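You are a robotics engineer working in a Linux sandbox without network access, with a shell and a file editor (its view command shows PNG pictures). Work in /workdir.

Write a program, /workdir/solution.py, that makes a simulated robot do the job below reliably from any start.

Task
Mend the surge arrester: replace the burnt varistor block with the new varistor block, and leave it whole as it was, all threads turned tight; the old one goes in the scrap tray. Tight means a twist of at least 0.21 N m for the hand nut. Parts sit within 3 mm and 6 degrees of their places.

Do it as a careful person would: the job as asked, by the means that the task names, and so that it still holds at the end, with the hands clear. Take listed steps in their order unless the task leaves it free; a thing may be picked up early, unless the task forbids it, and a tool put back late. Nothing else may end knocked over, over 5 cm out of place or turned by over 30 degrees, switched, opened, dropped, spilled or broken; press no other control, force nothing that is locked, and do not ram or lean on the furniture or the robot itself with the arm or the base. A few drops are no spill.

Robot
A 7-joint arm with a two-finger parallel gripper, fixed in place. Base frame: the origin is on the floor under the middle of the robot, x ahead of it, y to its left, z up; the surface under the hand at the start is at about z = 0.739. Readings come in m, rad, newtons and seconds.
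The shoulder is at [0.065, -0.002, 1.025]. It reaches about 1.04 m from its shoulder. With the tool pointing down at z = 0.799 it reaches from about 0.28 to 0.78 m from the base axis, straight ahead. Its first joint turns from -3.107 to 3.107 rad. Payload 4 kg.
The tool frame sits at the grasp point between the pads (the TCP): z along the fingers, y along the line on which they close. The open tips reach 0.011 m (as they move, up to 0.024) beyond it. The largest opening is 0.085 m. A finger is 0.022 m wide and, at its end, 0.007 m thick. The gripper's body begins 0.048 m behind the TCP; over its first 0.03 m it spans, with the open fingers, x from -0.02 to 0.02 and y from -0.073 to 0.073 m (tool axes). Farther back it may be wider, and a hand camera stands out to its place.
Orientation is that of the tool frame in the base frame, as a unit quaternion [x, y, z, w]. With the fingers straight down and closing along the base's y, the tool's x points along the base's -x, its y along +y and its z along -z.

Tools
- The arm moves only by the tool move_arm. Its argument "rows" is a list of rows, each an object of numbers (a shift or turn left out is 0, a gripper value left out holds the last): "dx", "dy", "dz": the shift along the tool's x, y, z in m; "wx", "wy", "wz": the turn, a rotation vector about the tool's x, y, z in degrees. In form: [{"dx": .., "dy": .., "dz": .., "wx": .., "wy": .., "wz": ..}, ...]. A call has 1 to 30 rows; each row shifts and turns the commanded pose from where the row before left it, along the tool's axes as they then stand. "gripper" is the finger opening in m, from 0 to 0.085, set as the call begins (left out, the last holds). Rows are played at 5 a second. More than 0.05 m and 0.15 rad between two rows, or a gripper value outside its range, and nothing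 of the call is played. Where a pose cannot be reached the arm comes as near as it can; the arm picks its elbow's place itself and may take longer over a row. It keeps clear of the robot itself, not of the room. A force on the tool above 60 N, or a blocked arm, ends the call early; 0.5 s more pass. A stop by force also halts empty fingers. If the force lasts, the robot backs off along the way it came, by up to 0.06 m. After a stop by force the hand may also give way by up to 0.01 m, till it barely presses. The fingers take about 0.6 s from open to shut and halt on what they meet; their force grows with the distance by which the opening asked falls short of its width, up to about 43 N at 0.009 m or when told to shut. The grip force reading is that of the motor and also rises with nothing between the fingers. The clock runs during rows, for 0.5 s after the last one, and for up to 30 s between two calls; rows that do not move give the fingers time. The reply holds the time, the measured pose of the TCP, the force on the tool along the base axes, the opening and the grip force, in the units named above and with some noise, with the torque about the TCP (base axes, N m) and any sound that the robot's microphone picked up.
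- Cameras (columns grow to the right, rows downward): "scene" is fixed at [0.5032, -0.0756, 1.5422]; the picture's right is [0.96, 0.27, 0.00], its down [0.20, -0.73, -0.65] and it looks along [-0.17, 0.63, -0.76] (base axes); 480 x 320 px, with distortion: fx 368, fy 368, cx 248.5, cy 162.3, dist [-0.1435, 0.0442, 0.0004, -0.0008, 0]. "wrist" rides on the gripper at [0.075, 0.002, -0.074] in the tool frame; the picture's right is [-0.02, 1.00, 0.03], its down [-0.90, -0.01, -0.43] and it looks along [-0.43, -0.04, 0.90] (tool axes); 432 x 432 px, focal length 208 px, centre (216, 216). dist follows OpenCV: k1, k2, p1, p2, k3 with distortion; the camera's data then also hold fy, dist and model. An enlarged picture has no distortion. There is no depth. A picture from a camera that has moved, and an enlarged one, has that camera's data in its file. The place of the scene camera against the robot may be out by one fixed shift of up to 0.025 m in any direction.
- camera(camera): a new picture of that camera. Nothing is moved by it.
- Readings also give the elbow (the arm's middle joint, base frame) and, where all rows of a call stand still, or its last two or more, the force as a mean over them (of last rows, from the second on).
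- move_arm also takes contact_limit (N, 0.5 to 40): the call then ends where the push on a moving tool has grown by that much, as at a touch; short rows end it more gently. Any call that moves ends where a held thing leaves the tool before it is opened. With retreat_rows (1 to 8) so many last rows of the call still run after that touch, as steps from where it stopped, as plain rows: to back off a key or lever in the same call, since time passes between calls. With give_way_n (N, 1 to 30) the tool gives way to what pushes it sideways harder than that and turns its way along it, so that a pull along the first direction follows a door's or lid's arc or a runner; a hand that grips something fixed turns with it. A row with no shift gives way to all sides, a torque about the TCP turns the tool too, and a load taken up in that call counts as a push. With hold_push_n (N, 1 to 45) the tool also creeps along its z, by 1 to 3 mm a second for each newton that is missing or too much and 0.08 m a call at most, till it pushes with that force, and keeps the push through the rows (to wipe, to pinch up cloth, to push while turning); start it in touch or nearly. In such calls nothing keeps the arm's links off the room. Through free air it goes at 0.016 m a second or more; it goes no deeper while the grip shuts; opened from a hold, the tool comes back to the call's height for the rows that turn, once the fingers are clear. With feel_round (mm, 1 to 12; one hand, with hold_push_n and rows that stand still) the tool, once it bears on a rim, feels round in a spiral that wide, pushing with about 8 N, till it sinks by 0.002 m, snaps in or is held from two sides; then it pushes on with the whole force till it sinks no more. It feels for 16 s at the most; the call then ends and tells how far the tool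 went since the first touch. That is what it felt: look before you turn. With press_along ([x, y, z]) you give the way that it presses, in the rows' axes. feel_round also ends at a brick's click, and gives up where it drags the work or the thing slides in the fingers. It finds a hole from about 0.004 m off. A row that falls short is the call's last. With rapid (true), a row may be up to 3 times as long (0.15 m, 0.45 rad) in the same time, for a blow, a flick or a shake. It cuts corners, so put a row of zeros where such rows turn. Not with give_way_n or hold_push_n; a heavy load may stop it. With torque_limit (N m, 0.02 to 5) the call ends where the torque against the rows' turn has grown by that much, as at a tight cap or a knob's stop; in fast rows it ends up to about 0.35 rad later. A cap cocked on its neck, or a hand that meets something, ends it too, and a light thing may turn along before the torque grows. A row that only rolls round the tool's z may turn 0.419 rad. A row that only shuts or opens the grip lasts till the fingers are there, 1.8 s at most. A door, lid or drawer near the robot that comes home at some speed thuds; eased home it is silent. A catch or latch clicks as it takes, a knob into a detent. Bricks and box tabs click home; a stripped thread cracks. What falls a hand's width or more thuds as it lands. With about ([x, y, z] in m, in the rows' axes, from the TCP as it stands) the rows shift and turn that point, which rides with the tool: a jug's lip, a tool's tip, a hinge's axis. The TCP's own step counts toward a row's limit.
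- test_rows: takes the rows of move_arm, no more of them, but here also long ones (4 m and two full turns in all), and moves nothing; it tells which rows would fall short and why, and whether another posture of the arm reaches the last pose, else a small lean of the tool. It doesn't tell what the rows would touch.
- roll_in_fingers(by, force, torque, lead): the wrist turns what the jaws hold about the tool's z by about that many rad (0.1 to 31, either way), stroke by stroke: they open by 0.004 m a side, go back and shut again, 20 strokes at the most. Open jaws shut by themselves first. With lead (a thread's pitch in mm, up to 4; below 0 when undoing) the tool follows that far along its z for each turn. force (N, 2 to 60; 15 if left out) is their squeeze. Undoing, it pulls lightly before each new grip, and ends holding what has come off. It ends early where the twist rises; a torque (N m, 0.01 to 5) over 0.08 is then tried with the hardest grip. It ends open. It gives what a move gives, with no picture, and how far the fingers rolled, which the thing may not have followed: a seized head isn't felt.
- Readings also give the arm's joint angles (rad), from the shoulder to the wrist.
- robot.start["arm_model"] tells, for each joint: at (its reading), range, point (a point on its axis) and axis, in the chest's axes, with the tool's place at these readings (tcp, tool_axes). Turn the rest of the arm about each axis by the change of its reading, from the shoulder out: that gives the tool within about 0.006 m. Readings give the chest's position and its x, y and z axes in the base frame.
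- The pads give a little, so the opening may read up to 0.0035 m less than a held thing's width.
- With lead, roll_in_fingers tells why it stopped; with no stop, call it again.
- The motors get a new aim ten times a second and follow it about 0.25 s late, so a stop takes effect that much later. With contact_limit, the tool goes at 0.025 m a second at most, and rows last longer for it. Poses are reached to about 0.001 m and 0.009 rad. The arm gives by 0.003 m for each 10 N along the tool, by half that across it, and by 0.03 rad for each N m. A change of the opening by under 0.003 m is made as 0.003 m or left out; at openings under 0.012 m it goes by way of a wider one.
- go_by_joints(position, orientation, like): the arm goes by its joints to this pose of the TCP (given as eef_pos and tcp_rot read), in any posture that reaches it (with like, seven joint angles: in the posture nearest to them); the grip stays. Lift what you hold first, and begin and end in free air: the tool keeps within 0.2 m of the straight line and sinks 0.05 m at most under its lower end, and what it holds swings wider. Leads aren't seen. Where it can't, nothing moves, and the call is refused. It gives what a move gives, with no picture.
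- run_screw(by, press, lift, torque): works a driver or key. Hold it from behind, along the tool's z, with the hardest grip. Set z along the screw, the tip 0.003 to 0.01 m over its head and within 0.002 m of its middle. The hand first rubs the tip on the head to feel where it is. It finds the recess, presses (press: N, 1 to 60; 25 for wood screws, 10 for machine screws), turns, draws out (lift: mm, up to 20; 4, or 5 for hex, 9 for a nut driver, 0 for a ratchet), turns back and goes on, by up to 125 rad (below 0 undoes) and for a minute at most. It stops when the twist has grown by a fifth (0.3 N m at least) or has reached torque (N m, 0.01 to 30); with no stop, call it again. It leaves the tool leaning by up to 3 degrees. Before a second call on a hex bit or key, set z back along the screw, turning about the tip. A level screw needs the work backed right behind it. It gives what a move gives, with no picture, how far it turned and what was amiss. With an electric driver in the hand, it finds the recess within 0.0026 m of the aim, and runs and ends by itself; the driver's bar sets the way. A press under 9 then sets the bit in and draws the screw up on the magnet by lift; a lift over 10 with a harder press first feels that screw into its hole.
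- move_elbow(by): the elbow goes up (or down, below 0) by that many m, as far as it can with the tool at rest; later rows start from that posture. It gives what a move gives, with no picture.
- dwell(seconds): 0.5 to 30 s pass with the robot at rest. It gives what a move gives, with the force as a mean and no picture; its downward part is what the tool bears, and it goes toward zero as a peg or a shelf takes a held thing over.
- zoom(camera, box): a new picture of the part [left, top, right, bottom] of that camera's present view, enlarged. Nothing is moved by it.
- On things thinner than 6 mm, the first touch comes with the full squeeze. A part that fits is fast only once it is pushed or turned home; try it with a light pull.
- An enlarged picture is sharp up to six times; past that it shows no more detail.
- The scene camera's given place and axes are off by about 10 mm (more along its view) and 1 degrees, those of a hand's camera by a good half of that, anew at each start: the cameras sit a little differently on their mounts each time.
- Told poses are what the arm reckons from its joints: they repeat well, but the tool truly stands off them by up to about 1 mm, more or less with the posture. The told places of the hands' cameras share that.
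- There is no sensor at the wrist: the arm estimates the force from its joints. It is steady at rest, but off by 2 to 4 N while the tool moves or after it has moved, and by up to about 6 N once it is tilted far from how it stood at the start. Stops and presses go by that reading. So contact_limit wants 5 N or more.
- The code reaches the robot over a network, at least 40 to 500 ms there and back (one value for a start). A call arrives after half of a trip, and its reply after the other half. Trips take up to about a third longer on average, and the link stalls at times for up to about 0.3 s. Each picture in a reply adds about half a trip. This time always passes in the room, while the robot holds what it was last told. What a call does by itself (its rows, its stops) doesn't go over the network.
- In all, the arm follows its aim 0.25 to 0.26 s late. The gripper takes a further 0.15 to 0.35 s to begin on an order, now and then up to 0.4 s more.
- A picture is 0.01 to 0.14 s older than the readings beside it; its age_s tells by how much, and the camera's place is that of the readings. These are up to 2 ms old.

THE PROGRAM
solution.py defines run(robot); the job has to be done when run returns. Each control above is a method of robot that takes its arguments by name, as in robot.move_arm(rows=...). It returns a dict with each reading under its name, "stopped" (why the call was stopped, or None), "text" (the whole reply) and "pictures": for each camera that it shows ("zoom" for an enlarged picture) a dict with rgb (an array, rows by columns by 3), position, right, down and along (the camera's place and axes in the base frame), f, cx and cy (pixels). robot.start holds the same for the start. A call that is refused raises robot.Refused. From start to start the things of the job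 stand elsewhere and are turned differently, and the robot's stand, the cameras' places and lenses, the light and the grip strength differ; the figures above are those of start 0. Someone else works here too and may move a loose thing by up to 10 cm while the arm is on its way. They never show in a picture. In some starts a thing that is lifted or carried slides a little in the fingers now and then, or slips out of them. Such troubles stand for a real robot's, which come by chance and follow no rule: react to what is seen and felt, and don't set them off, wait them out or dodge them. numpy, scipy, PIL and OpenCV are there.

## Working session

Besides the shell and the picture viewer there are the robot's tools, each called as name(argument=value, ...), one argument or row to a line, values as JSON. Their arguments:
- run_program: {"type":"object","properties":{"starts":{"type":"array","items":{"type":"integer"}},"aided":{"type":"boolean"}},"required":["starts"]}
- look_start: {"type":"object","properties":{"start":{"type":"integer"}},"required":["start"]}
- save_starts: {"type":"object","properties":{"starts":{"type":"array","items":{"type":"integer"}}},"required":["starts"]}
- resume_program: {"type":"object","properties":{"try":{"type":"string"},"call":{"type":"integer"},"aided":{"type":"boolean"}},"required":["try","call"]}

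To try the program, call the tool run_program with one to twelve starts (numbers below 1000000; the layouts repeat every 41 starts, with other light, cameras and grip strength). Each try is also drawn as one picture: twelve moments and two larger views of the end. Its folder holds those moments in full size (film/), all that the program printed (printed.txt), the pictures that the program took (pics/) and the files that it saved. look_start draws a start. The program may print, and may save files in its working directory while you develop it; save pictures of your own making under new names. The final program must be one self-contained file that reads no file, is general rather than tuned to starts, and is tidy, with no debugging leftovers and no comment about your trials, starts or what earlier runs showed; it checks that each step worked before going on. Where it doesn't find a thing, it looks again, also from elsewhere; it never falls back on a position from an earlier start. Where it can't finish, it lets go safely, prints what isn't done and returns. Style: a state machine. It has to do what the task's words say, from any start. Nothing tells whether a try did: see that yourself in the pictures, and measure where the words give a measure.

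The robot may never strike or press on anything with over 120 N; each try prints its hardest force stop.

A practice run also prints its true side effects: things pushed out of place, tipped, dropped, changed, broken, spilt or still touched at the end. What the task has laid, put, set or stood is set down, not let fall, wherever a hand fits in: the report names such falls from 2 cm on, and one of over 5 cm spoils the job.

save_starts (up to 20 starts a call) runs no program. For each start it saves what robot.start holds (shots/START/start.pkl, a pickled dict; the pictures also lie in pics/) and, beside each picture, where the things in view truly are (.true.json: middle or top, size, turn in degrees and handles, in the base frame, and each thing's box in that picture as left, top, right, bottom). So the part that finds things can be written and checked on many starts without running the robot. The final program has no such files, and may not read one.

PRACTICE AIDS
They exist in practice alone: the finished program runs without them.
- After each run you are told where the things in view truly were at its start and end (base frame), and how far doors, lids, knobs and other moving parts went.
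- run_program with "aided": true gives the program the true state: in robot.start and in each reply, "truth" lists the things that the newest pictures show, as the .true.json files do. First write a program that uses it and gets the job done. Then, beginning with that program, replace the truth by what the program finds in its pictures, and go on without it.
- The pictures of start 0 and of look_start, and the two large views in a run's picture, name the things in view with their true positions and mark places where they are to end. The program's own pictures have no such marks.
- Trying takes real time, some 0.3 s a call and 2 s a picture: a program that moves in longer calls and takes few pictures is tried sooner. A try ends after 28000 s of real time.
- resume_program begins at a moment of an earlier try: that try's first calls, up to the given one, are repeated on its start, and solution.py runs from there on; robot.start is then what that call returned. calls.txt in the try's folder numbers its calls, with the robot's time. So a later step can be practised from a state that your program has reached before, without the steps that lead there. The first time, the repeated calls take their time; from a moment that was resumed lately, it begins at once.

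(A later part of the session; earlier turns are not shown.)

run_program(
  starts=[2,3,4,5,6,7,8,9,10,11,12,13],
  aided=true,
)

```text
start 2: the program ran to its end; ended at 714 s after 268 calls; force stops 0; side effects: none; picture: runs/005_start2/film.png
truly, at the start (base frame, m): varistor block middle [0.255, 0.396, 0.742], turned -95.0 degrees; porcelain housing middle [0.165, 0.585, 0.8], turned -34.0 degrees; end plate middle [0.165, 0.585, 0.847], turned -34.0 degrees; hand nut middle [0.165, 0.585, 0.864], turned 88.0 degrees; scrap tray top [0.343, 0.492, 0.735], turned -70.0 degrees
truly, at the end (base frame, m): porcelain housing middle [0.164, 0.585, 0.8], turned -36.0 degrees; end plate middle [0.165, 0.586, 0.847], turned -29.0 degrees; hand nut middle [0.165, 0.585, 0.861], turned 16.0 degrees; burnt varistor block middle [0.343, 0.492, 0.747], turned -53.0 degrees; scrap tray top [0.343, 0.492, 0.735], turned -70.0 degrees; leaflet middle [0.352, 0.783, 0.854], turned -30.0 degrees; scrap tray middle [0.343, 0.492, 0.747], turned -70.0 degrees

start 3: the program ran to its end; ended at 753 s after 254 calls; force stops 0; side effects: none; picture: runs/005_start3/film.png
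truly, at the start (base frame, m): varistor block middle [0.415, 0.647, 0.741], turned -39.0 degrees; porcelain housing middle [0.347, 0.6, 0.796], turned -41.0 degrees; end plate middle [0.347, 0.6, 0.841], turned -41.0 degrees; hand nut middle [0.347, 0.6, 0.855], turned -41.0 degrees; scrap tray top [0.513, 0.398, 0.734], turned -54.0 degrees
truly, at the end (base frame, m): porcelain housing middle [0.347, 0.6, 0.796], turned -45.0 degrees; end plate middle [0.347, 0.6, 0.841], turned -42.0 degrees; hand nut middle [0.347, 0.6, 0.855], turned -54.0 degrees; burnt varistor block middle [0.512, 0.398, 0.745], turned -65.0 degrees; scrap tray top [0.513, 0.398, 0.734], turned -54.0 degrees; leaflet middle [0.539, 0.772, 0.869], turned -44.0 degrees; scrap tray middle [0.513, 0.398, 0.745], turned -54.0 degrees

start 4: the program ran to its end; ended at 674 s after 223 calls; force stops 0; side effects: none; picture: runs/005_start4/film.png
truly, at the start (base frame, m): varistor block middle [0.481, -0.376, 0.758], turned -19.0 degrees; porcelain housing middle [0.642, -0.081, 0.817], turned -102.0 degrees; end plate middle [0.642, -0.081, 0.864], turned -102.0 degrees; hand nut middle [0.642, -0.081, 0.881], turned 77.0 degrees; scrap tray top [0.52, -0.208, 0.75], turned -130.0 degrees; scrap tray middle [0.52, -0.208, 0.762], turned -130.0 degrees
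truly, at the end (base frame, m): porcelain housing middle [0.642, -0.081, 0.817], turned -102.0 degrees; end plate middle [0.642, -0.08, 0.864], turned -102.0 degrees; hand nut middle [0.642, -0.081, 0.879], turned -96.0 degrees; burnt varistor block middle [0.521, -0.209, 0.762], turned -117.0 degrees; scrap tray top [0.52, -0.208, 0.75], turned -130.0 degrees; scrap tray middle [0.52, -0.208, 0.762], turned -130.0 degrees; leaflet middle [0.839, -0.285, 0.869], turned -111.0 degrees

start 5: the program ran to its end; ended at 848 s after 276 calls; force stops 0; side effects: none; picture: runs/005_start5/film.png
truly, at the start (base frame, m): varistor block middle [0.632, -0.043, 0.762], turned -121.0 degrees; porcelain housing middle [0.63, 0.142, 0.825], turned -85.0 degrees; end plate middle [0.63, 0.142, 0.876], turned -85.0 degrees; hand nut middle [0.63, 0.142, 0.892], turned -85.0 degrees; scrap tray top [0.636, -0.187, 0.753], turned 11.0 degrees; scrap tray middle [0.636, -0.187, 0.764], turned 11.0 degrees
truly, at the end (base frame, m): porcelain housing middle [0.631, 0.142, 0.825], turned -85.0 degrees; end plate middle [0.63, 0.142, 0.876], turned -81.0 degrees; hand nut middle [0.63, 0.142, 0.892], turned -94.0 degrees; burnt varistor block middle [0.637, -0.187, 0.766], turned -117.0 degrees; scrap tray top [0.636, -0.187, 0.753], turned 11.0 degrees; leaflet middle [0.841, 0.251, 0.882], turned -97.0 degrees; scrap tray middle [0.636, -0.187, 0.764], turned 11.0 degrees

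start 6: the program ran to its end; ended at 751 s after 266 calls; force stops 0; side effects: none; picture: runs/005_start6/film.png
truly, at the start (base frame, m): varistor block middle [0.482, -0.012, 0.762], turned -40.0 degrees; porcelain housing middle [0.591, 0.025, 0.822], turned -96.0 degrees; end plate middle [0.591, 0.025, 0.871], turned -96.0 degrees; hand nut middle [0.591, 0.025, 0.886], turned -96.0 degrees; scrap tray top [0.542, -0.231, 0.754], turned -28.0 degrees
truly, at the end (base frame, m): porcelain housing middle [0.592, 0.023, 0.822], turned -96.0 degrees; end plate middle [0.59, 0.025, 0.871], turned -91.0 degrees; hand nut middle [0.591, 0.025, 0.886], turned -18.0 degrees; burnt varistor block middle [0.54, -0.232, 0.766], turned -125.0 degrees; scrap tray top [0.542, -0.231, 0.754], turned -28.0 degrees; leaflet middle [0.837, 0.025, 0.89], turned -99.0 degrees; scrap tray middle [0.542, -0.231, 0.766], turned -28.0 degrees

start 7: the program ran to its end; ended at 336 s after 76 calls; force stops 0; side effects: none; picture: runs/005_start7/film.png
truly, at the start (base frame, m): varistor block middle [0.492, 0.307, 0.749], turned 0.0 degrees; porcelain housing middle [0.336, 0.505, 0.81], turned -40.0 degrees; end plate middle [0.336, 0.505, 0.86], turned -40.0 degrees; hand nut middle [0.336, 0.505, 0.876], turned -40.0 degrees; scrap tray top [0.316, 0.363, 0.74], turned -31.0 degrees
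truly, at the end (base frame, m): varistor block middle [0.492, 0.307, 0.749], turned 0.0 degrees; varistor block middle [0.336, 0.505, 0.804], turned -40.0 degrees; varistor block middle [0.336, 0.505, 0.829], turned -40.0 degrees; pressure disc middle [0.336, 0.505, 0.848], turned -40.0 degrees; porcelain housing middle [0.06, 0.658, 0.779], turned -11.0 degrees; end plate middle [0.17, 0.618, 0.742], turned -21.0 degrees; hand nut middle [0.203, 0.486, 0.746], turned -29.0 degrees; burnt varistor block middle [0.336, 0.505, 0.78], turned -40.0 degrees; scrap tray top [0.316, 0.363, 0.74], turned -31.0 degrees; scrap tray middle [0.316, 0.363, 0.752], turned -31.0 degrees; leaflet middle [0.457, 0.719, 0.877], turned -37.0 degrees

start 8: the program ran to its end; ended at 362 s after 116 calls; force stops 0; side effects: sa cap on the floor; sa cap was dropped, not set down; sa housing was dropped, not set down; sa disc was dropped, not set down; picture: runs/005_start8/film.png
truly, at the start (base frame, m): varistor block middle [0.542, -0.084, 0.757], turned 46.0 degrees; porcelain housing middle [0.642, 0.188, 0.819], turned -76.0 degrees; end plate middle [0.642, 0.188, 0.869], turned -76.0 degrees; hand nut middle [0.642, 0.188, 0.884], turned -76.0 degrees; scrap tray top [0.65, -0.032, 0.749], turned -77.0 degrees
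truly, at the end (base frame, m): varistor block middle [0.641, 0.188, 0.788], turned -76.0 degrees; varistor block middle [0.642, 0.187, 0.838], turned -76.0 degrees; pressure disc middle [0.52, 0.352, 0.751], turned 83.0 degrees; porcelain housing middle [0.701, 0.552, 0.774], turned 6.0 degrees; hand nut middle [0.523, 0.25, 0.754], turned -63.0 degrees; burnt varistor block middle [0.642, 0.188, 0.813], turned -76.0 degrees; scrap tray top [0.65, -0.032, 0.749], turned -77.0 degrees; leaflet middle [0.864, 0.269, 0.884], turned -75.0 degrees; scrap tray middle [0.65, -0.032, 0.76], turned -77.0 degrees

start 9: the program ran to its end; ended at 450 s after 193 calls; force stops 0; side effects: none; picture: runs/005_start9/film.png
truly, at the start (base frame, m): varistor block middle [0.316, 0.496, 0.749], turned 144.0 degrees; porcelain housing middle [0.316, 0.639, 0.805], turned -42.0 degrees; end plate middle [0.316, 0.639, 0.85], turned -42.0 degrees; hand nut middle [0.316, 0.639, 0.865], turned 174.0 degrees; scrap tray top [0.397, 0.371, 0.742], turned 144.0 degrees
truly, at the end (base frame, m): varistor block middle [0.316, 0.639, 0.777], turned -42.0 degrees; varistor block middle [0.316, 0.639, 0.8], turned -42.0 degrees; varistor block middle [0.316, 0.639, 0.822], turned 129.0 degrees; pressure disc middle [0.316, 0.638, 0.839], turned -42.0 degrees; porcelain housing middle [0.288, 0.748, 0.764], turned 162.0 degrees; end plate middle [0.186, 0.719, 0.743], turned -17.0 degrees; hand nut middle [0.181, 0.624, 0.746], turned 5.0 degrees; burnt varistor block middle [0.397, 0.372, 0.753], turned -63.0 degrees; scrap tray top [0.397, 0.371, 0.742], turned 144.0 degrees; leaflet middle [0.416, 0.867, 0.874], turned -37.0 degrees; scrap tray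 middle [0.397, 0.371, 0.752], turned 144.0 degrees

start 10: the program ran to its end; ended at 671 s after 266 calls; force stops 0; side effects: none; picture: runs/005_start10/film.png
truly, at the start (base frame, m): varistor block middle [0.187, 0.394, 0.761], turned 117.0 degrees; porcelain housing middle [0.272, 0.523, 0.818], turned -43.0 degrees; end plate middle [0.272, 0.523, 0.864], turned -43.0 degrees; hand nut middle [0.272, 0.523, 0.878], turned -43.0 degrees; scrap tray top [0.448, 0.383, 0.753], turned -13.0 degrees; scrap tray middle [0.448, 0.383, 0.765], turned -13.0 degrees
truly, at the end (base frame, m): porcelain housing middle [0.272, 0.524, 0.818], turned -44.0 degrees; end plate middle [0.271, 0.523, 0.864], turned -43.0 degrees; hand nut middle [0.272, 0.523, 0.878], turned 155.0 degrees; burnt varistor block middle [0.448, 0.383, 0.765], turned -65.0 degrees; scrap tray top [0.448, 0.383, 0.753], turned -13.0 degrees; leaflet middle [0.465, 0.672, 0.878], turned -40.0 degrees; scrap tray middle [0.448, 0.383, 0.765], turned -13.0 degrees

start 11: the program ran to its end; ended at 663 s after 260 calls; force stops 0; side effects: none; picture: runs/005_start11/film.png
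truly, at the start (base frame, m): varistor block middle [0.352, 0.248, 0.748], turned 34.0 degrees; porcelain housing middle [0.441, 0.354, 0.805], turned -55.0 degrees; end plate middle [0.441, 0.354, 0.85], turned -55.0 degrees; hand nut middle [0.441, 0.354, 0.865], turned 133.0 degrees; scrap tray top [0.572, 0.238, 0.741], turned -103.0 degrees
truly, at the end (base frame, m): porcelain housing middle [0.442, 0.354, 0.805], turned -55.0 degrees; end plate middle [0.44, 0.354, 0.85], turned -55.0 degrees; hand nut middle [0.441, 0.354, 0.864], turned -59.0 degrees; burnt varistor block middle [0.572, 0.239, 0.752], turned -73.0 degrees; scrap tray top [0.572, 0.238, 0.741], turned -103.0 degrees; scrap tray middle [0.572, 0.238, 0.752], turned -103.0 degrees; leaflet middle [0.601, 0.561, 0.867], turned -51.0 degrees

start 12: the program ran to its end; ended at 629 s after 232 calls; force stops 0; side effects: none; picture: runs/005_start12/film.png
truly, at the start (base frame, m): varistor block middle [0.607, -0.074, 0.744], turned -168.0 degrees; porcelain housing middle [0.664, 0.002, 0.8], turned -90.0 degrees; end plate middle [0.664, 0.002, 0.846], turned -90.0 degrees; hand nut middle [0.664, 0.002, 0.86], turned 42.0 degrees; scrap tray top [0.698, -0.261, 0.737], turned -87.0 degrees
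truly, at the end (base frame, m): porcelain housing middle [0.665, 0.002, 0.8], turned -90.0 degrees; end plate middle [0.664, 0.002, 0.846], turned -92.0 degrees; hand nut middle [0.664, 0.002, 0.86], turned -35.0 degrees; burnt varistor block middle [0.698, -0.26, 0.748], turned -113.0 degrees; scrap tray top [0.698, -0.261, 0.737], turned -87.0 degrees; leaflet middle [0.89, 0.075, 0.869], turned -96.0 degrees; scrap tray middle [0.698, -0.261, 0.748], turned -87.0 degrees

start 13: the program ran to its end; ended at 780 s after 265 calls; force stops 0; side effects: none; picture: runs/005_start13/film.png
truly, at the start (base frame, m): varistor block middle [0.53, 0.037, 0.754], turned -146.0 degrees; porcelain housing middle [0.629, 0.122, 0.817], turned -82.0 degrees; end plate middle [0.629, 0.122, 0.867], turned -82.0 degrees; hand nut middle [0.629, 0.122, 0.883], turned -82.0 degrees; scrap tray top [0.679, -0.052, 0.746], turned -99.0 degrees
truly, at the end (base frame, m): porcelain housing middle [0.629, 0.122, 0.817], turned -82.0 degrees; end plate middle [0.63, 0.122, 0.867], turned -82.0 degrees; hand nut middle [0.629, 0.122, 0.882], turned 27.0 degrees; burnt varistor block middle [0.679, -0.051, 0.758], turned -99.0 degrees; scrap tray top [0.679, -0.052, 0.746], turned -99.0 degrees; leaflet middle [0.882, 0.076, 0.884], turned -82.0 degrees; scrap tray middle [0.679, -0.052, 0.756], turned -99.0 degrees
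```

```bash
cd /workdir; for d in runs/005_*; do echo == $d; grep -E "SLID|DROP|MOVED|SEAT|END|PALM|out of reach|heard" $d/log.txt | sed -E 's/ p \[.* q \[[^]]*\]//' | cut -c1-250; done
```

```text
== runs/005_start10
65 carry t 271.0  ['out of reach, approached as far as the arm can: row 8 (row 8: joint 4 at its end (1 is at the shoulder); short by 0.009 m and 0.017 rad)']
SEAT 1
PALM tcp over plate -0.0353 1.0
MOVED varistor block [ 0.011 -0.023] {'name': 'varistor block', 'centre': [0.198, 0.371, 0.761], 'size': [0.031, 0.031, 0.023], 'yaw': 117.0, 'tilt': 0, 'foot_top_z': [0.749, 0.772]}
MOVED varistor block [ 0.025 -0.05 ] {'name': 'varistor block', 'centre': [0.223, 0.321, 0.761], 'size': [0.031, 0.031, 0.023], 'yaw': 117.0, 'tilt': 0, 'foot_top_z': [0.749, 0.772]}
     SLID varistor block [ 0.2  2.  -0.8] tilt 0
210 lift t 434.0  ['out of reach, approached as far as the arm can: row 8 (row 8: joint 4 at its end (1 is at the shoulder); short by 0.019 m and 0.0 rad)']
END [{'name': 'end plate', 'centre': [0.271, 0.523, 0.864], 'size': [0.048, 0.048, 0.011], 'yaw': -43.0, 'tilt': 0, 'foot_top_z': [0.858, 0.869]}, {'name': 'hand nut', 'centre': [0.272, 0.523, 0.878], 'size': [0.027, 0.027, 0.017], 'yaw': 155.0, 'til
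== runs/005_start11
SEAT 1
PALM tcp over plate -0.03610000000000002 0.9916666666666667
     SLID porcelain housing [-1.5 -1.4  0.1] tilt 0
END [{'name': 'end plate', 'centre': [0.44, 0.354, 0.85], 'size': [0.047, 0.047, 0.011], 'yaw': -55.0, 'tilt': 0, 'foot_top_z': [0.844, 0.856]}, {'name': 'hand nut', 'centre': [0.441, 0.354, 0.864], 'size': [0.027, 0.027, 0.017], 'yaw': -59.0, 'tilt'
== runs/005_start12
     SLID hand nut [0.2 0.1 3.9] tilt 1
     SLID end plate [ 0.1 -0.2  5.5] tilt 0
SEAT 2
142 lift t 367.1 stopped in row 8: the held thing left the tool; the commande ['heard: thud']
DROP pressure disc at [-0.0099  0.12    0.165 ]
DROPPED {'name': 'pressure disc', 'centre': [0.701, 0.239, 0.739], 'size': [0.03, 0.03, 0.011], 'yaw': -62.0, 'tilt': 0, 'foot_top_z': [0.733, 0.744]} 0.12625727701800002
END [{'name': 'end plate', 'centre': [0.664, 0.002, 0.846], 'size': [0.047, 0.047, 0.011], 'yaw': -92.0, 'tilt': 0, 'foot_top_z': [0.84, 0.852]}, {'name': 'hand nut', 'centre': [0.664, 0.002, 0.86], 'size': [0.027, 0.027, 0.017], 'yaw': -35.0, 'tilt'
== runs/005_start13
     SLID hand nut [0.5 0.6 2.8] tilt 2
SEAT 1
PALM tcp over plate -0.03469999999999995 1.0916666666666668
END [{'name': 'end plate', 'centre': [0.63, 0.122, 0.867], 'size': [0.052, 0.052, 0.013], 'yaw': -82.0, 'tilt': 0, 'foot_top_z': [0.861, 0.873]}, {'name': 'hand nut', 'centre': [0.629, 0.122, 0.882], 'size': [0.03, 0.03, 0.019], 'yaw': 27.0, 'tilt': 
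== runs/005_start2
67 carry t 256.3  ['out of reach, approached as far as the arm can: row 7 (row 7: joint 4 at its end (1 is at the shoulder); short by 0.027 m and 0.035 rad)']
68 lower t 257.8  ['out of reach, approached as far as the arm can: row 4 (row 4: joint 4 at its end (1 is at the shoulder); short by 0.013 m and 0.0 rad)']
72 go t 263.2  ['out of reach, approached as far as the arm can: row 1 (row 1: joint 4 at its end (1 is at the shoulder); short by 0.025 m and 0.0 rad)']
SEAT 1
PALM tcp over plate -0.035699999999999954 1.0166666666666666
201 go t 425.7  ['out of reach, approached as far as the arm can: row 8 (row 8: joint 4 at its end (1 is at the shoulder); short by 0.04 m and 0.052 rad)']
203 go t 426.7  ['out of reach, approached as far as the arm can: row 1 (row 1: joint 4 at its end (1 is at the shoulder); short by 0.035 m and 0.052 rad)']
204 go t 428.2  ['out of reach, approached as far as the arm can: row 2 (row 2: joint 4 at its end (1 is at the shoulder); short by 0.025 m and 0.0 rad)']
210 lift t 433.9  ['out of reach, approached as far as the arm can: row 2 (row 2: joint 4 at its end (1 is at the shoulder); short by 0.01 m and 0.0 rad)']
     SLID end plate [-0.8  0.3  5.7] tilt 0
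END [{'name': 'end plate', 'centre': [0.165, 0.586, 0.847], 'size': [0.048, 0.048, 0.012], 'yaw': -29.0, 'tilt': 0, 'foot_top_z': [0.841, 0.852]}, {'name': 'hand nut', 'centre': [0.165, 0.585, 0.861], 'size': [0.028, 0.028, 0.017], 'yaw': 16.0, 'tilt
== runs/005_start3
9 go t 8.1  ['out of reach, approached as far as the arm can: row 1 (row 1: joint 4 at its end (1 is at the shoulder); short by 0.025 m and 0.0 rad)']
48 carry t 273.9  ['out of reach, approached as far as the arm can: row 6 (row 6: joint 4 at its end (1 is at the shoulder); short by 0.023 m and 0.035 rad)']
53 go t 282.0  ['out of reach, approached as far as the arm can: row 4 (row 4: joint 4 at its end (1 is at the shoulder); short by 0.034 m and 0.0 rad)']
65 carry t 299.6  ['out of reach, approached as far as the arm can: row 5 (row 5: joint 4 at its end (1 is at the shoulder); short by 0.034 m and 0.052 rad)']
66 lower t 302.1  ['out of reach, approached as far as the arm can: row 2 (row 2: joint 4 at its end (1 is at the shoulder); short by 0.01 m and 0.0 rad)']
68 set t 306.7  ['out of reach, approached as far as the arm can: row 15 (row 15: joint 4 at its end (1 is at the shoulder); short by 0.004 m and 0.0 rad)']
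70 go t 310.4  ['out of reach, approached as far as the arm can: row 1 (row 1: joint 4 at its end (1 is at the shoulder); short by 0.019 m and 0.017 rad)']
SEAT 1
     SLID varistor block [3.2 0.1 0.7] tilt 0
     SLID burnt varistor block [ 2.7  0.  -0. ] tilt 0
125 go t 394.1  ['out of reach, approached as far as the arm can: row 6 (row 6: joint 4 at its end (1 is at the shoulder); short by 0.008 m and 0.017 rad)']
127 go t 398.2  ['out of reach, approached as far as the arm can: row 5 (row 5: joint 4 at its end (1 is at the shoulder); short by 0.004 m and 0.122 rad)']
128 go t 401.1  ['out of reach, approached as far as the arm can: row 4 (row 4: joint 4 at its end (1 is at the shoulder); short by 0.011 m and 0.0 rad)']
136 lift t 411.6  ['out of reach, approached as far as the arm can: row 2 (row 2: joint 4 at its end (1 is at the shoulder); short by 0.019 m and 0.0 rad)']
     SLID varistor block [-2.1 -1.3 -0.4] tilt 0
192 go t 484.8  ['out of reach, approached as far as the arm can: row 6 (row 6: joint 4 at its end (1 is at the shoulder); short by 0.027 m and 0.035 rad)']
MOVED porcelain housing [ 0.0613 -0.0321] {'name': 'porcelain housing', 'centre': [0.135, 0.726, 0.769], 'size': [0.053, 0.053, 0.077], 'yaw': -29.0, 'tilt': 0, 'foot_top_z': [0.73, 0.807]}
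194 go t 486.8  ['out of reach, approached as far as the arm can: row 1 (row 1: joint 4 at its end (1 is at the shoulder); short by 0.033 m and 0.052 rad)']
195 go t 489.4  ['out of reach, approached as far as the arm can: row 2 (row 2: joint 4 at its end (1 is at the shoulder); short by 0.013 m and 0.0 rad)']
200 lift t 496.2  ['out of reach, approached as far as the arm can: row 3 (row 3: joint 4 at its end (1 is at the shoulder); short by 0.01 m and 0.0 rad)']
213 go t 518.6  ['out of reach, approached as far as the arm can: row 5 (row 5: joint 4 at its end (1 is at the shoulder); short by 0.031 m and 0.035 rad)']
215 go t 520.6  ['out of reach, approached as far as the arm can: row 1 (row 1: joint 4 at its end (1 is at the shoulder); short by 0.027 m and 0.035 rad)']
224 lift t 532.0  ['out of reach, approached as far as the arm can: row 7 (row 7: joint 4 at its end (1 is at the shoulder); short by 0.01 m and 0.0 rad)']
MOVED hand nut [-0.0075  0.0064] {'name': 'hand nut', 'centre': [0.206, 0.59, 0.738], 'size': [0.026, 0.026, 0.017], 'yaw': -34.0, 'tilt': 0, 'foot_top_z': [0.73, 0.747]}
END [{'name': 'end plate', 'centre': [0.347, 0.6, 0.841], 'size': [0.046, 0.046, 0.011], 'yaw': -42.0, 'tilt': 0, 'foot_top_z': [0.835, 0.847]}, {'name': 'hand nut', 'centre': [0.347, 0.6, 0.855], 'size': [0.026, 0.026, 0.017], 'yaw': -54.0, 'tilt': 
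== runs/005_start4
     SLID porcelain housing [ 1.1 -0.2  1.8] tilt 0
SEAT 2
END [{'name': 'end plate', 'centre': [0.642, -0.08, 0.864], 'size': [0.049, 0.049, 0.012], 'yaw': -102.0, 'tilt': 0, 'foot_top_z': [0.858, 0.87]}, {'name': 'hand nut', 'centre': [0.642, -0.081, 0.879], 'size': [0.028, 0.028, 0.018], 'yaw': -96.0, 'ti
== runs/005_start5
SEAT 1
PALM tcp over plate -0.03400000000000003 1.1083333333333334
DROP varistor block at [-0.1154  0.1602  0.1046]
DROPPED {'name': 'varistor block', 'centre': [0.518, 0.294, 0.762], 'size': [0.034, 0.034, 0.025], 'yaw': -69.0, 'tilt': 0, 'foot_top_z': [0.749, 0.774]} 0.008766413177577275
MOVED pressure disc [0.077 0.042] {'name': 'pressure disc', 'centre': [0.687, 0.302, 0.755], 'size': [0.034, 0.034, 0.013], 'yaw': -72.0, 'tilt': 0, 'foot_top_z': [0.749, 0.762]}
END [{'name': 'end plate', 'centre': [0.63, 0.142, 0.876], 'size': [0.053, 0.053, 0.013], 'yaw': -81.0, 'tilt': 0, 'foot_top_z': [0.869, 0.882]}, {'name': 'hand nut', 'centre': [0.63, 0.142, 0.892], 'size': [0.03, 0.03, 0.019], 'yaw': -94.0, 'tilt': 
== runs/005_start6
     SLID hand nut [ 0.5 -1.6  5.8] tilt 1
     SLID hand nut [-1.6 -1.7 -1.3] tilt 1
     SLID end plate [ 0.  -2.3  0.1] tilt 1
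     SLID porcelain housing [ 1.6 -2.3  1.2] tilt 0
SEAT 1
     SLID pressure disc [ 1.2 -2.3  0.4] tilt 0
PALM tcp over plate -0.03480000000000005 1.0666666666666667
     SLID burnt varistor block [-0.3 -2.   0.3] tilt 0
     SLID varistor block [ 0.1 -2.3 -0.9] tilt 0
     SLID pressure disc [ 0.4 -1.9  0.8] tilt 0
MOVED porcelain housing [ 0.076 -0.042] {'name': 'porcelain housing', 'centre': [0.639, 0.294, 0.792], 'size': [0.058, 0.058, 0.085], 'yaw': -65.0, 'tilt': 0, 'foot_top_z': [0.749, 0.834]}
     SLID porcelain housing [-0.4 -2.3 -0.9] tilt 0
     SLID end plate [ 0.7 -1.8  4.7] tilt 0
END [{'name': 'end plate', 'centre': [0.59, 0.025, 0.871], 'size': [0.051, 0.051, 0.012], 'yaw': -91.0, 'tilt': 0, 'foot_top_z': [0.865, 0.877]}, {'name': 'hand nut', 'centre': [0.591, 0.025, 0.886], 'size': [0.029, 0.029, 0.018], 'yaw': -18.0, 'tilt
== runs/005_start7
     SLID hand nut [-0.4  0.6  4.8] tilt 1
SEAT 0
== runs/005_start8
7 go t 7.4  ['out of reach, approached as far as the arm can: row 3 (row 3: joint 1 at its end (1 is at the shoulder); short by 0.025 m and 0.035 rad)']
9 go t 9.1  ['out of reach, approached as far as the arm can: row 1 (row 1: joint 1 at its end (1 is at the shoulder); short by 0.03 m and 0.017 rad)']
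15 go t 16.9  ['out of reach, approached as far as the arm can: row 3 (row 3: joint 1 at its end (1 is at the shoulder); short by 0.001 m and 0.087 rad)']
     SLID hand nut [ 0.5 -0.3  3.1] tilt 2
49 carry t 278.9  ['out of reach, approached as far as the arm can: row 2 (row 2: joint 1 at its end (1 is at the shoulder); short by 0.014 m and 0.017 rad)']
50 lower t 280.0  ['out of reach, approached as far as the arm can: row 1 (row 1: joint 1 at its end (1 is at the shoulder); short by 0.024 m and 0.0 rad)']
52 set t 281.8  ['out of reach, approached as far as the arm can: row 2 (row 2: joint 1 at its end (1 is at the shoulder); short by 0.004 m and 0.0 rad)']
53 grip t 283.3  ['heard: thud']
54 go t 284.4  ['out of reach, approached as far as the arm can: row 1 (row 1: joint 1 at its end (1 is at the shoulder); short by 0.036 m and 0.0 rad)']
DROP porcelain housing at [ 0.     -0.0003  0.1638]
65 go t 300.6  ['out of reach, approached as far as the arm can: row 4 (row 4: joint 1 at its end (1 is at the shoulder); short by 0.022 m and 0.0 rad)']
DROPPED {'name': 'porcelain housing', 'centre': [0.641, 0.187, 0.819], 'size': [0.06, 0.06, 0.086], 'yaw': -72.0, 'tilt': 0, 'foot_top_z': [0.775, 0.862]} 0.0008944271909999415
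81 carry t 320.2  ['out of reach, approached as far as the arm can: row 1 (row 1: joint 1 at its end (1 is at the shoulder); short by 0.01 m and 0.017 rad)']
82 lower t 321.3  ['out of reach, approached as far as the arm can: row 1 (row 1: joint 1 at its end (1 is at the shoulder); short by 0.036 m and 0.0 rad)']
84 set t 323.3  ['out of reach, approached as far as the arm can: row 2 (row 2: joint 1 at its end (1 is at the shoulder); short by 0.005 m and 0.0 rad)']
86 go t 325.9  ['out of reach, approached as far as the arm can: row 1 (row 1: joint 1 at its end (1 is at the shoulder); short by 0.033 m and 0.0 rad)', 'heard: thud, thud']
SEAT 1
102 carry t 347.5 stopped in row 3: the held thing left the tool; the commande ['out of reach, approached as far as the arm can: row 2 (row 2: joint 1 at its end (1 is at the shoulder); short by 0.009 m and 0.017 rad)', 'heard: thud']
DROP pressure disc at [-0.017   0.0493  0.1814]
103 go t 349.2  ['out of reach, approached as far as the arm can: row 1 (row 1: joint 1 at its end (1 is at the shoulder); short by 0.024 m and 0.017 rad)']
DROPPED {'name': 'pressure disc', 'centre': [0.52, 0.352, 0.751], 'size': [0.033, 0.033, 0.012], 'yaw': 83.0, 'tilt': 0, 'foot_top_z': [0.744, 0.757]} 0.1570893058104211
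106 go t 351.8  ['out of reach, approached as far as the arm can: row 1 (row 1: joint 1 at its end (1 is at the shoulder); short by 0.036 m and 0.07 rad)']
108 go t 353.5  ['out of reach, approached as far as the arm can: row 1 (row 1: joint 1 at its end (1 is at the shoulder); short by 0.035 m and 0.07 rad)']
109 go t 354.6  ['out of reach, approached as far as the arm can: row 1 (row 1: joint 1 at its end (1 is at the shoulder); short by 0.029 m and 0.0 rad)']
111 go t 356.2  ['out of reach, approached as far as the arm can: row 1 (row 1: joint 1 at its end (1 is at the shoulder); short by 0.006 m and 0.0 rad)']
112 settle t 357.3  ['out of reach, approached as far as the arm can: row 1 (row 1: joint 1 at its end (1 is at the shoulder); short by 0.024 m and 0.017 rad)']
113 settle t 358.6  ['out of reach, approached as far as the arm can: row 1 (row 1: joint 1 at its end (1 is at the shoulder); short by 0.021 m and 0.017 rad)']
114 settle t 359.7  ['out of reach, approached as far as the arm can: row 1 (row 1: joint 1 at its end (1 is at the shoulder); short by 0.026 m and 0.017 rad)']
     SLID pressure disc [88.6 74.9 -0.6] tilt 0
END Lost() 
== runs/005_start9
2 go t 2.6  ['out of reach, approached as far as the arm can: row 8 (row 8: joint 6 at its end (1 is at the shoulder); short by 0.011 m and 0.035 rad)']
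7 go t 3.9  ['out of reach, approached as far as the arm can: row 1 (row 1: joint 6 at its end (1 is at the shoulder); short by 0.005 m and 0.0 rad)']
9 go t 4.7  ['out of reach, approached as far as the arm can: row 1 (row 1: joint 6 at its end (1 is at the shoulder); short by 0.025 m and 0.017 rad)']
11 go t 8.3  ['out of reach, approached as far as the arm can: row 4 (row 4: joint 4 at its end (1 is at the shoulder); short by 0.012 m and 0.017 rad)']
49 carry t 281.0  ['out of reach, approached as far as the arm can: row 3 (row 3: joint 4 at its end (1 is at the shoulder); short by 0.012 m and 0.017 rad)']
50 lower t 282.8  ['out of reach, approached as far as the arm can: row 2 (row 2: joint 4 at its end (1 is at the shoulder); short by 0.023 m and 0.0 rad)']
52 set t 287.1  ['out of reach, approached as far as the arm can: row 16 (row 16: joint 4 at its end (1 is at the shoulder); short by 0.004 m and 0.0 rad)']
54 go t 289.9  ['out of reach, approached as far as the arm can: row 1 (row 1: joint 4 at its end (1 is at the shoulder); short by 0.03 m and 0.0 rad)']
66 carry t 304.4  ['out of reach, approached as far as the arm can: row 1 (row 1: joint 4 at its end (1 is at the shoulder); short by 0.007 m and 0.017 rad)']
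67 lower t 307.9  ['out of reach, approached as far as the arm can: row 2 (row 2: joint 4 at its end (1 is at the shoulder); short by 0.02 m and 0.0 rad)']
69 set t 311.9  ['out of reach, approached as far as the arm can: row 16 (row 16: joint 4 at its end (1 is at the shoulder); short by 0.004 m and 0.0 rad)']
71 go t 314.9  ['out of reach, approached as far as the arm can: row 1 (row 1: joint 4 at its end (1 is at the shoulder); short by 0.03 m and 0.0 rad)']
SEAT 2
86 carry t 331.3  ['out of reach, approached as far as the arm can: row 3 (row 3: joint 4 at its end (1 is at the shoulder); short by 0.041 m and 0.052 rad)']
     SLID pressure disc [1.5 0.4 0.4] tilt 6
91 go t 338.4  ['out of reach, approached as far as the arm can: row 3 (row 3: joint 4 at its end (1 is at the shoulder); short by 0.04 m and 0.0 rad)']
134 go t 386.4  ['out of reach, approached as far as the arm can: row 2 (row 2: joint 4 at its end (1 is at the shoulder); short by 0.008 m and 0.017 rad)']
MOVED pressure disc [-0.0041 -0.0039] {'name': 'pressure disc', 'centre': [0.216, 0.708, 0.743], 'size': [0.03, 0.03, 0.011], 'yaw': -35.0, 'tilt': 0, 'foot_top_z': [0.738, 0.749]}
136 go t 389.1  ['out of reach, approached as far as the arm can: row 3 (row 3: joint 4 at its end (1 is at the shoulder); short by 0.004 m and 0.052 rad)']
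     SLID pressure disc [-0.6  5.6  0.8] tilt 0
145 lift t 398.2  ['out of reach, approached as far as the arm can: row 8 (row 8: joint 4 at its end (1 is at the shoulder); short by 0.019 m and 0.0 rad)']
     SLID pressure disc [ 34.8 119.  148.2] tilt 0
DROP pressure disc at [-0.0003 -0.0005  0.1824]
148 go t 401.5  ['out of reach, approached as far as the arm can: row 3 (row 3: joint 4 at its end (1 is at the shoulder); short by 0.031 m and 0.0 rad)']
DROPPED {'name': 'pressure disc', 'centre': [0.214, 0.71, 0.743], 'size': [0.03, 0.03, 0.011], 'yaw': -31.0, 'tilt': 0, 'foot_top_z': [0.738, 0.749]} 0.1250729786964394
151 go t 406.7  ['out of reach, approached as far as the arm can: row 2 (row 2: joint 4 at its end (1 is at the shoulder); short by 0.023 m and 0.035 rad)']
153 go t 408.9  ['out of reach, approached as far as the arm can: row 3 (row 3: joint 4 at its end (1 is at the shoulder); short by 0.008 m and 0.105 rad)']
     SLID pressure disc [-19.    6.7   1.4] tilt 0
162 lift t 419.1  ['out of reach, approached as far as the arm can: row 8 (row 8: joint 4 at its end (1 is at the shoulder); short by 0.01 m and 0.0 rad)']
     SLID pressure disc [ 13.6 125.7 148.6] tilt 0
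DROP pressure disc at [0.0007 0.     0.183 ]
165 go t 422.4  ['out of reach, approached as far as the arm can: row 3 (row 3: joint 4 at its end (1 is at the shoulder); short by 0.022 m and 0.0 rad)']
DROPPED {'name': 'pressure disc', 'centre': [0.229, 0.73, 0.743], 'size': [0.03, 0.03, 0.011], 'yaw': -54.0, 'tilt': 0, 'foot_top_z': [0.738, 0.749]} 0.1263311521359637
168 go t 423.9  ['out of reach, approached as far as the arm can: row 1 (row 1: joint 4 at its end (1 is at the shoulder); short by 0.024 m and 0.035 rad)']
170 go t 425.1  ['out of reach, approached as far as the arm can: row 1 (row 1: joint 4 at its end (1 is at the shoulder); short by 0.004 m and 0.035 rad)']
171 go t 427.8  ['out of reach, approached as far as the arm can: row 6 (row 6: joint 4 at its end (1 is at the shoulder); short by 0.037 m and 0.0 rad)']
173 go t 430.3  ['out of reach, approached as far as the arm can: row 8 (row 8: joint 4 at its end (1 is at the shoulder); short by 0.009 m and 0.0 rad)']
175 settle t 431.9  ['out of reach, approached as far as the arm can: row 1 (row 1: joint 4 at its end (1 is at the shoulder); short by 0.004 m and 0.0 rad)']
179 lift t 436.1  ['out of reach, approached as far as the arm can: row 2 (row 2: joint 4 at its end (1 is at the shoulder); short by 0.019 m and 0.0 rad)']
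189 go t 446.9  ['out of reach, approached as far as the arm can: row 4 (row 4: joint 4 at its end (1 is at the shoulder); short by 0.02 m and 0.035 rad)']
MOVED porcelain housing [ 0.2425 -0.0538] {'name': 'porcelain housing', 'centre': [0.288, 0.748, 0.764], 'size': [0.054, 0.054, 0.078], 'yaw': 162.0, 'tilt': 90, 'foot_top_z': [0.727, 0.802]}
191 go t 448.4  ['out of reach, approached as far as the arm can: row 2 (row 2: joint 4 at its end (1 is at the shoulder); short by 0.007 m and 0.122 rad)']
192 go t 449.8  ['out of reach, approached as far as the arm can: row 1 (row 1: joint 4 at its end (1 is at the shoulder); short by 0.022 m and 0.0 rad)']
END SystemError('tilted')                                     ~~~~^^^^^^^^^^^^^^^
```

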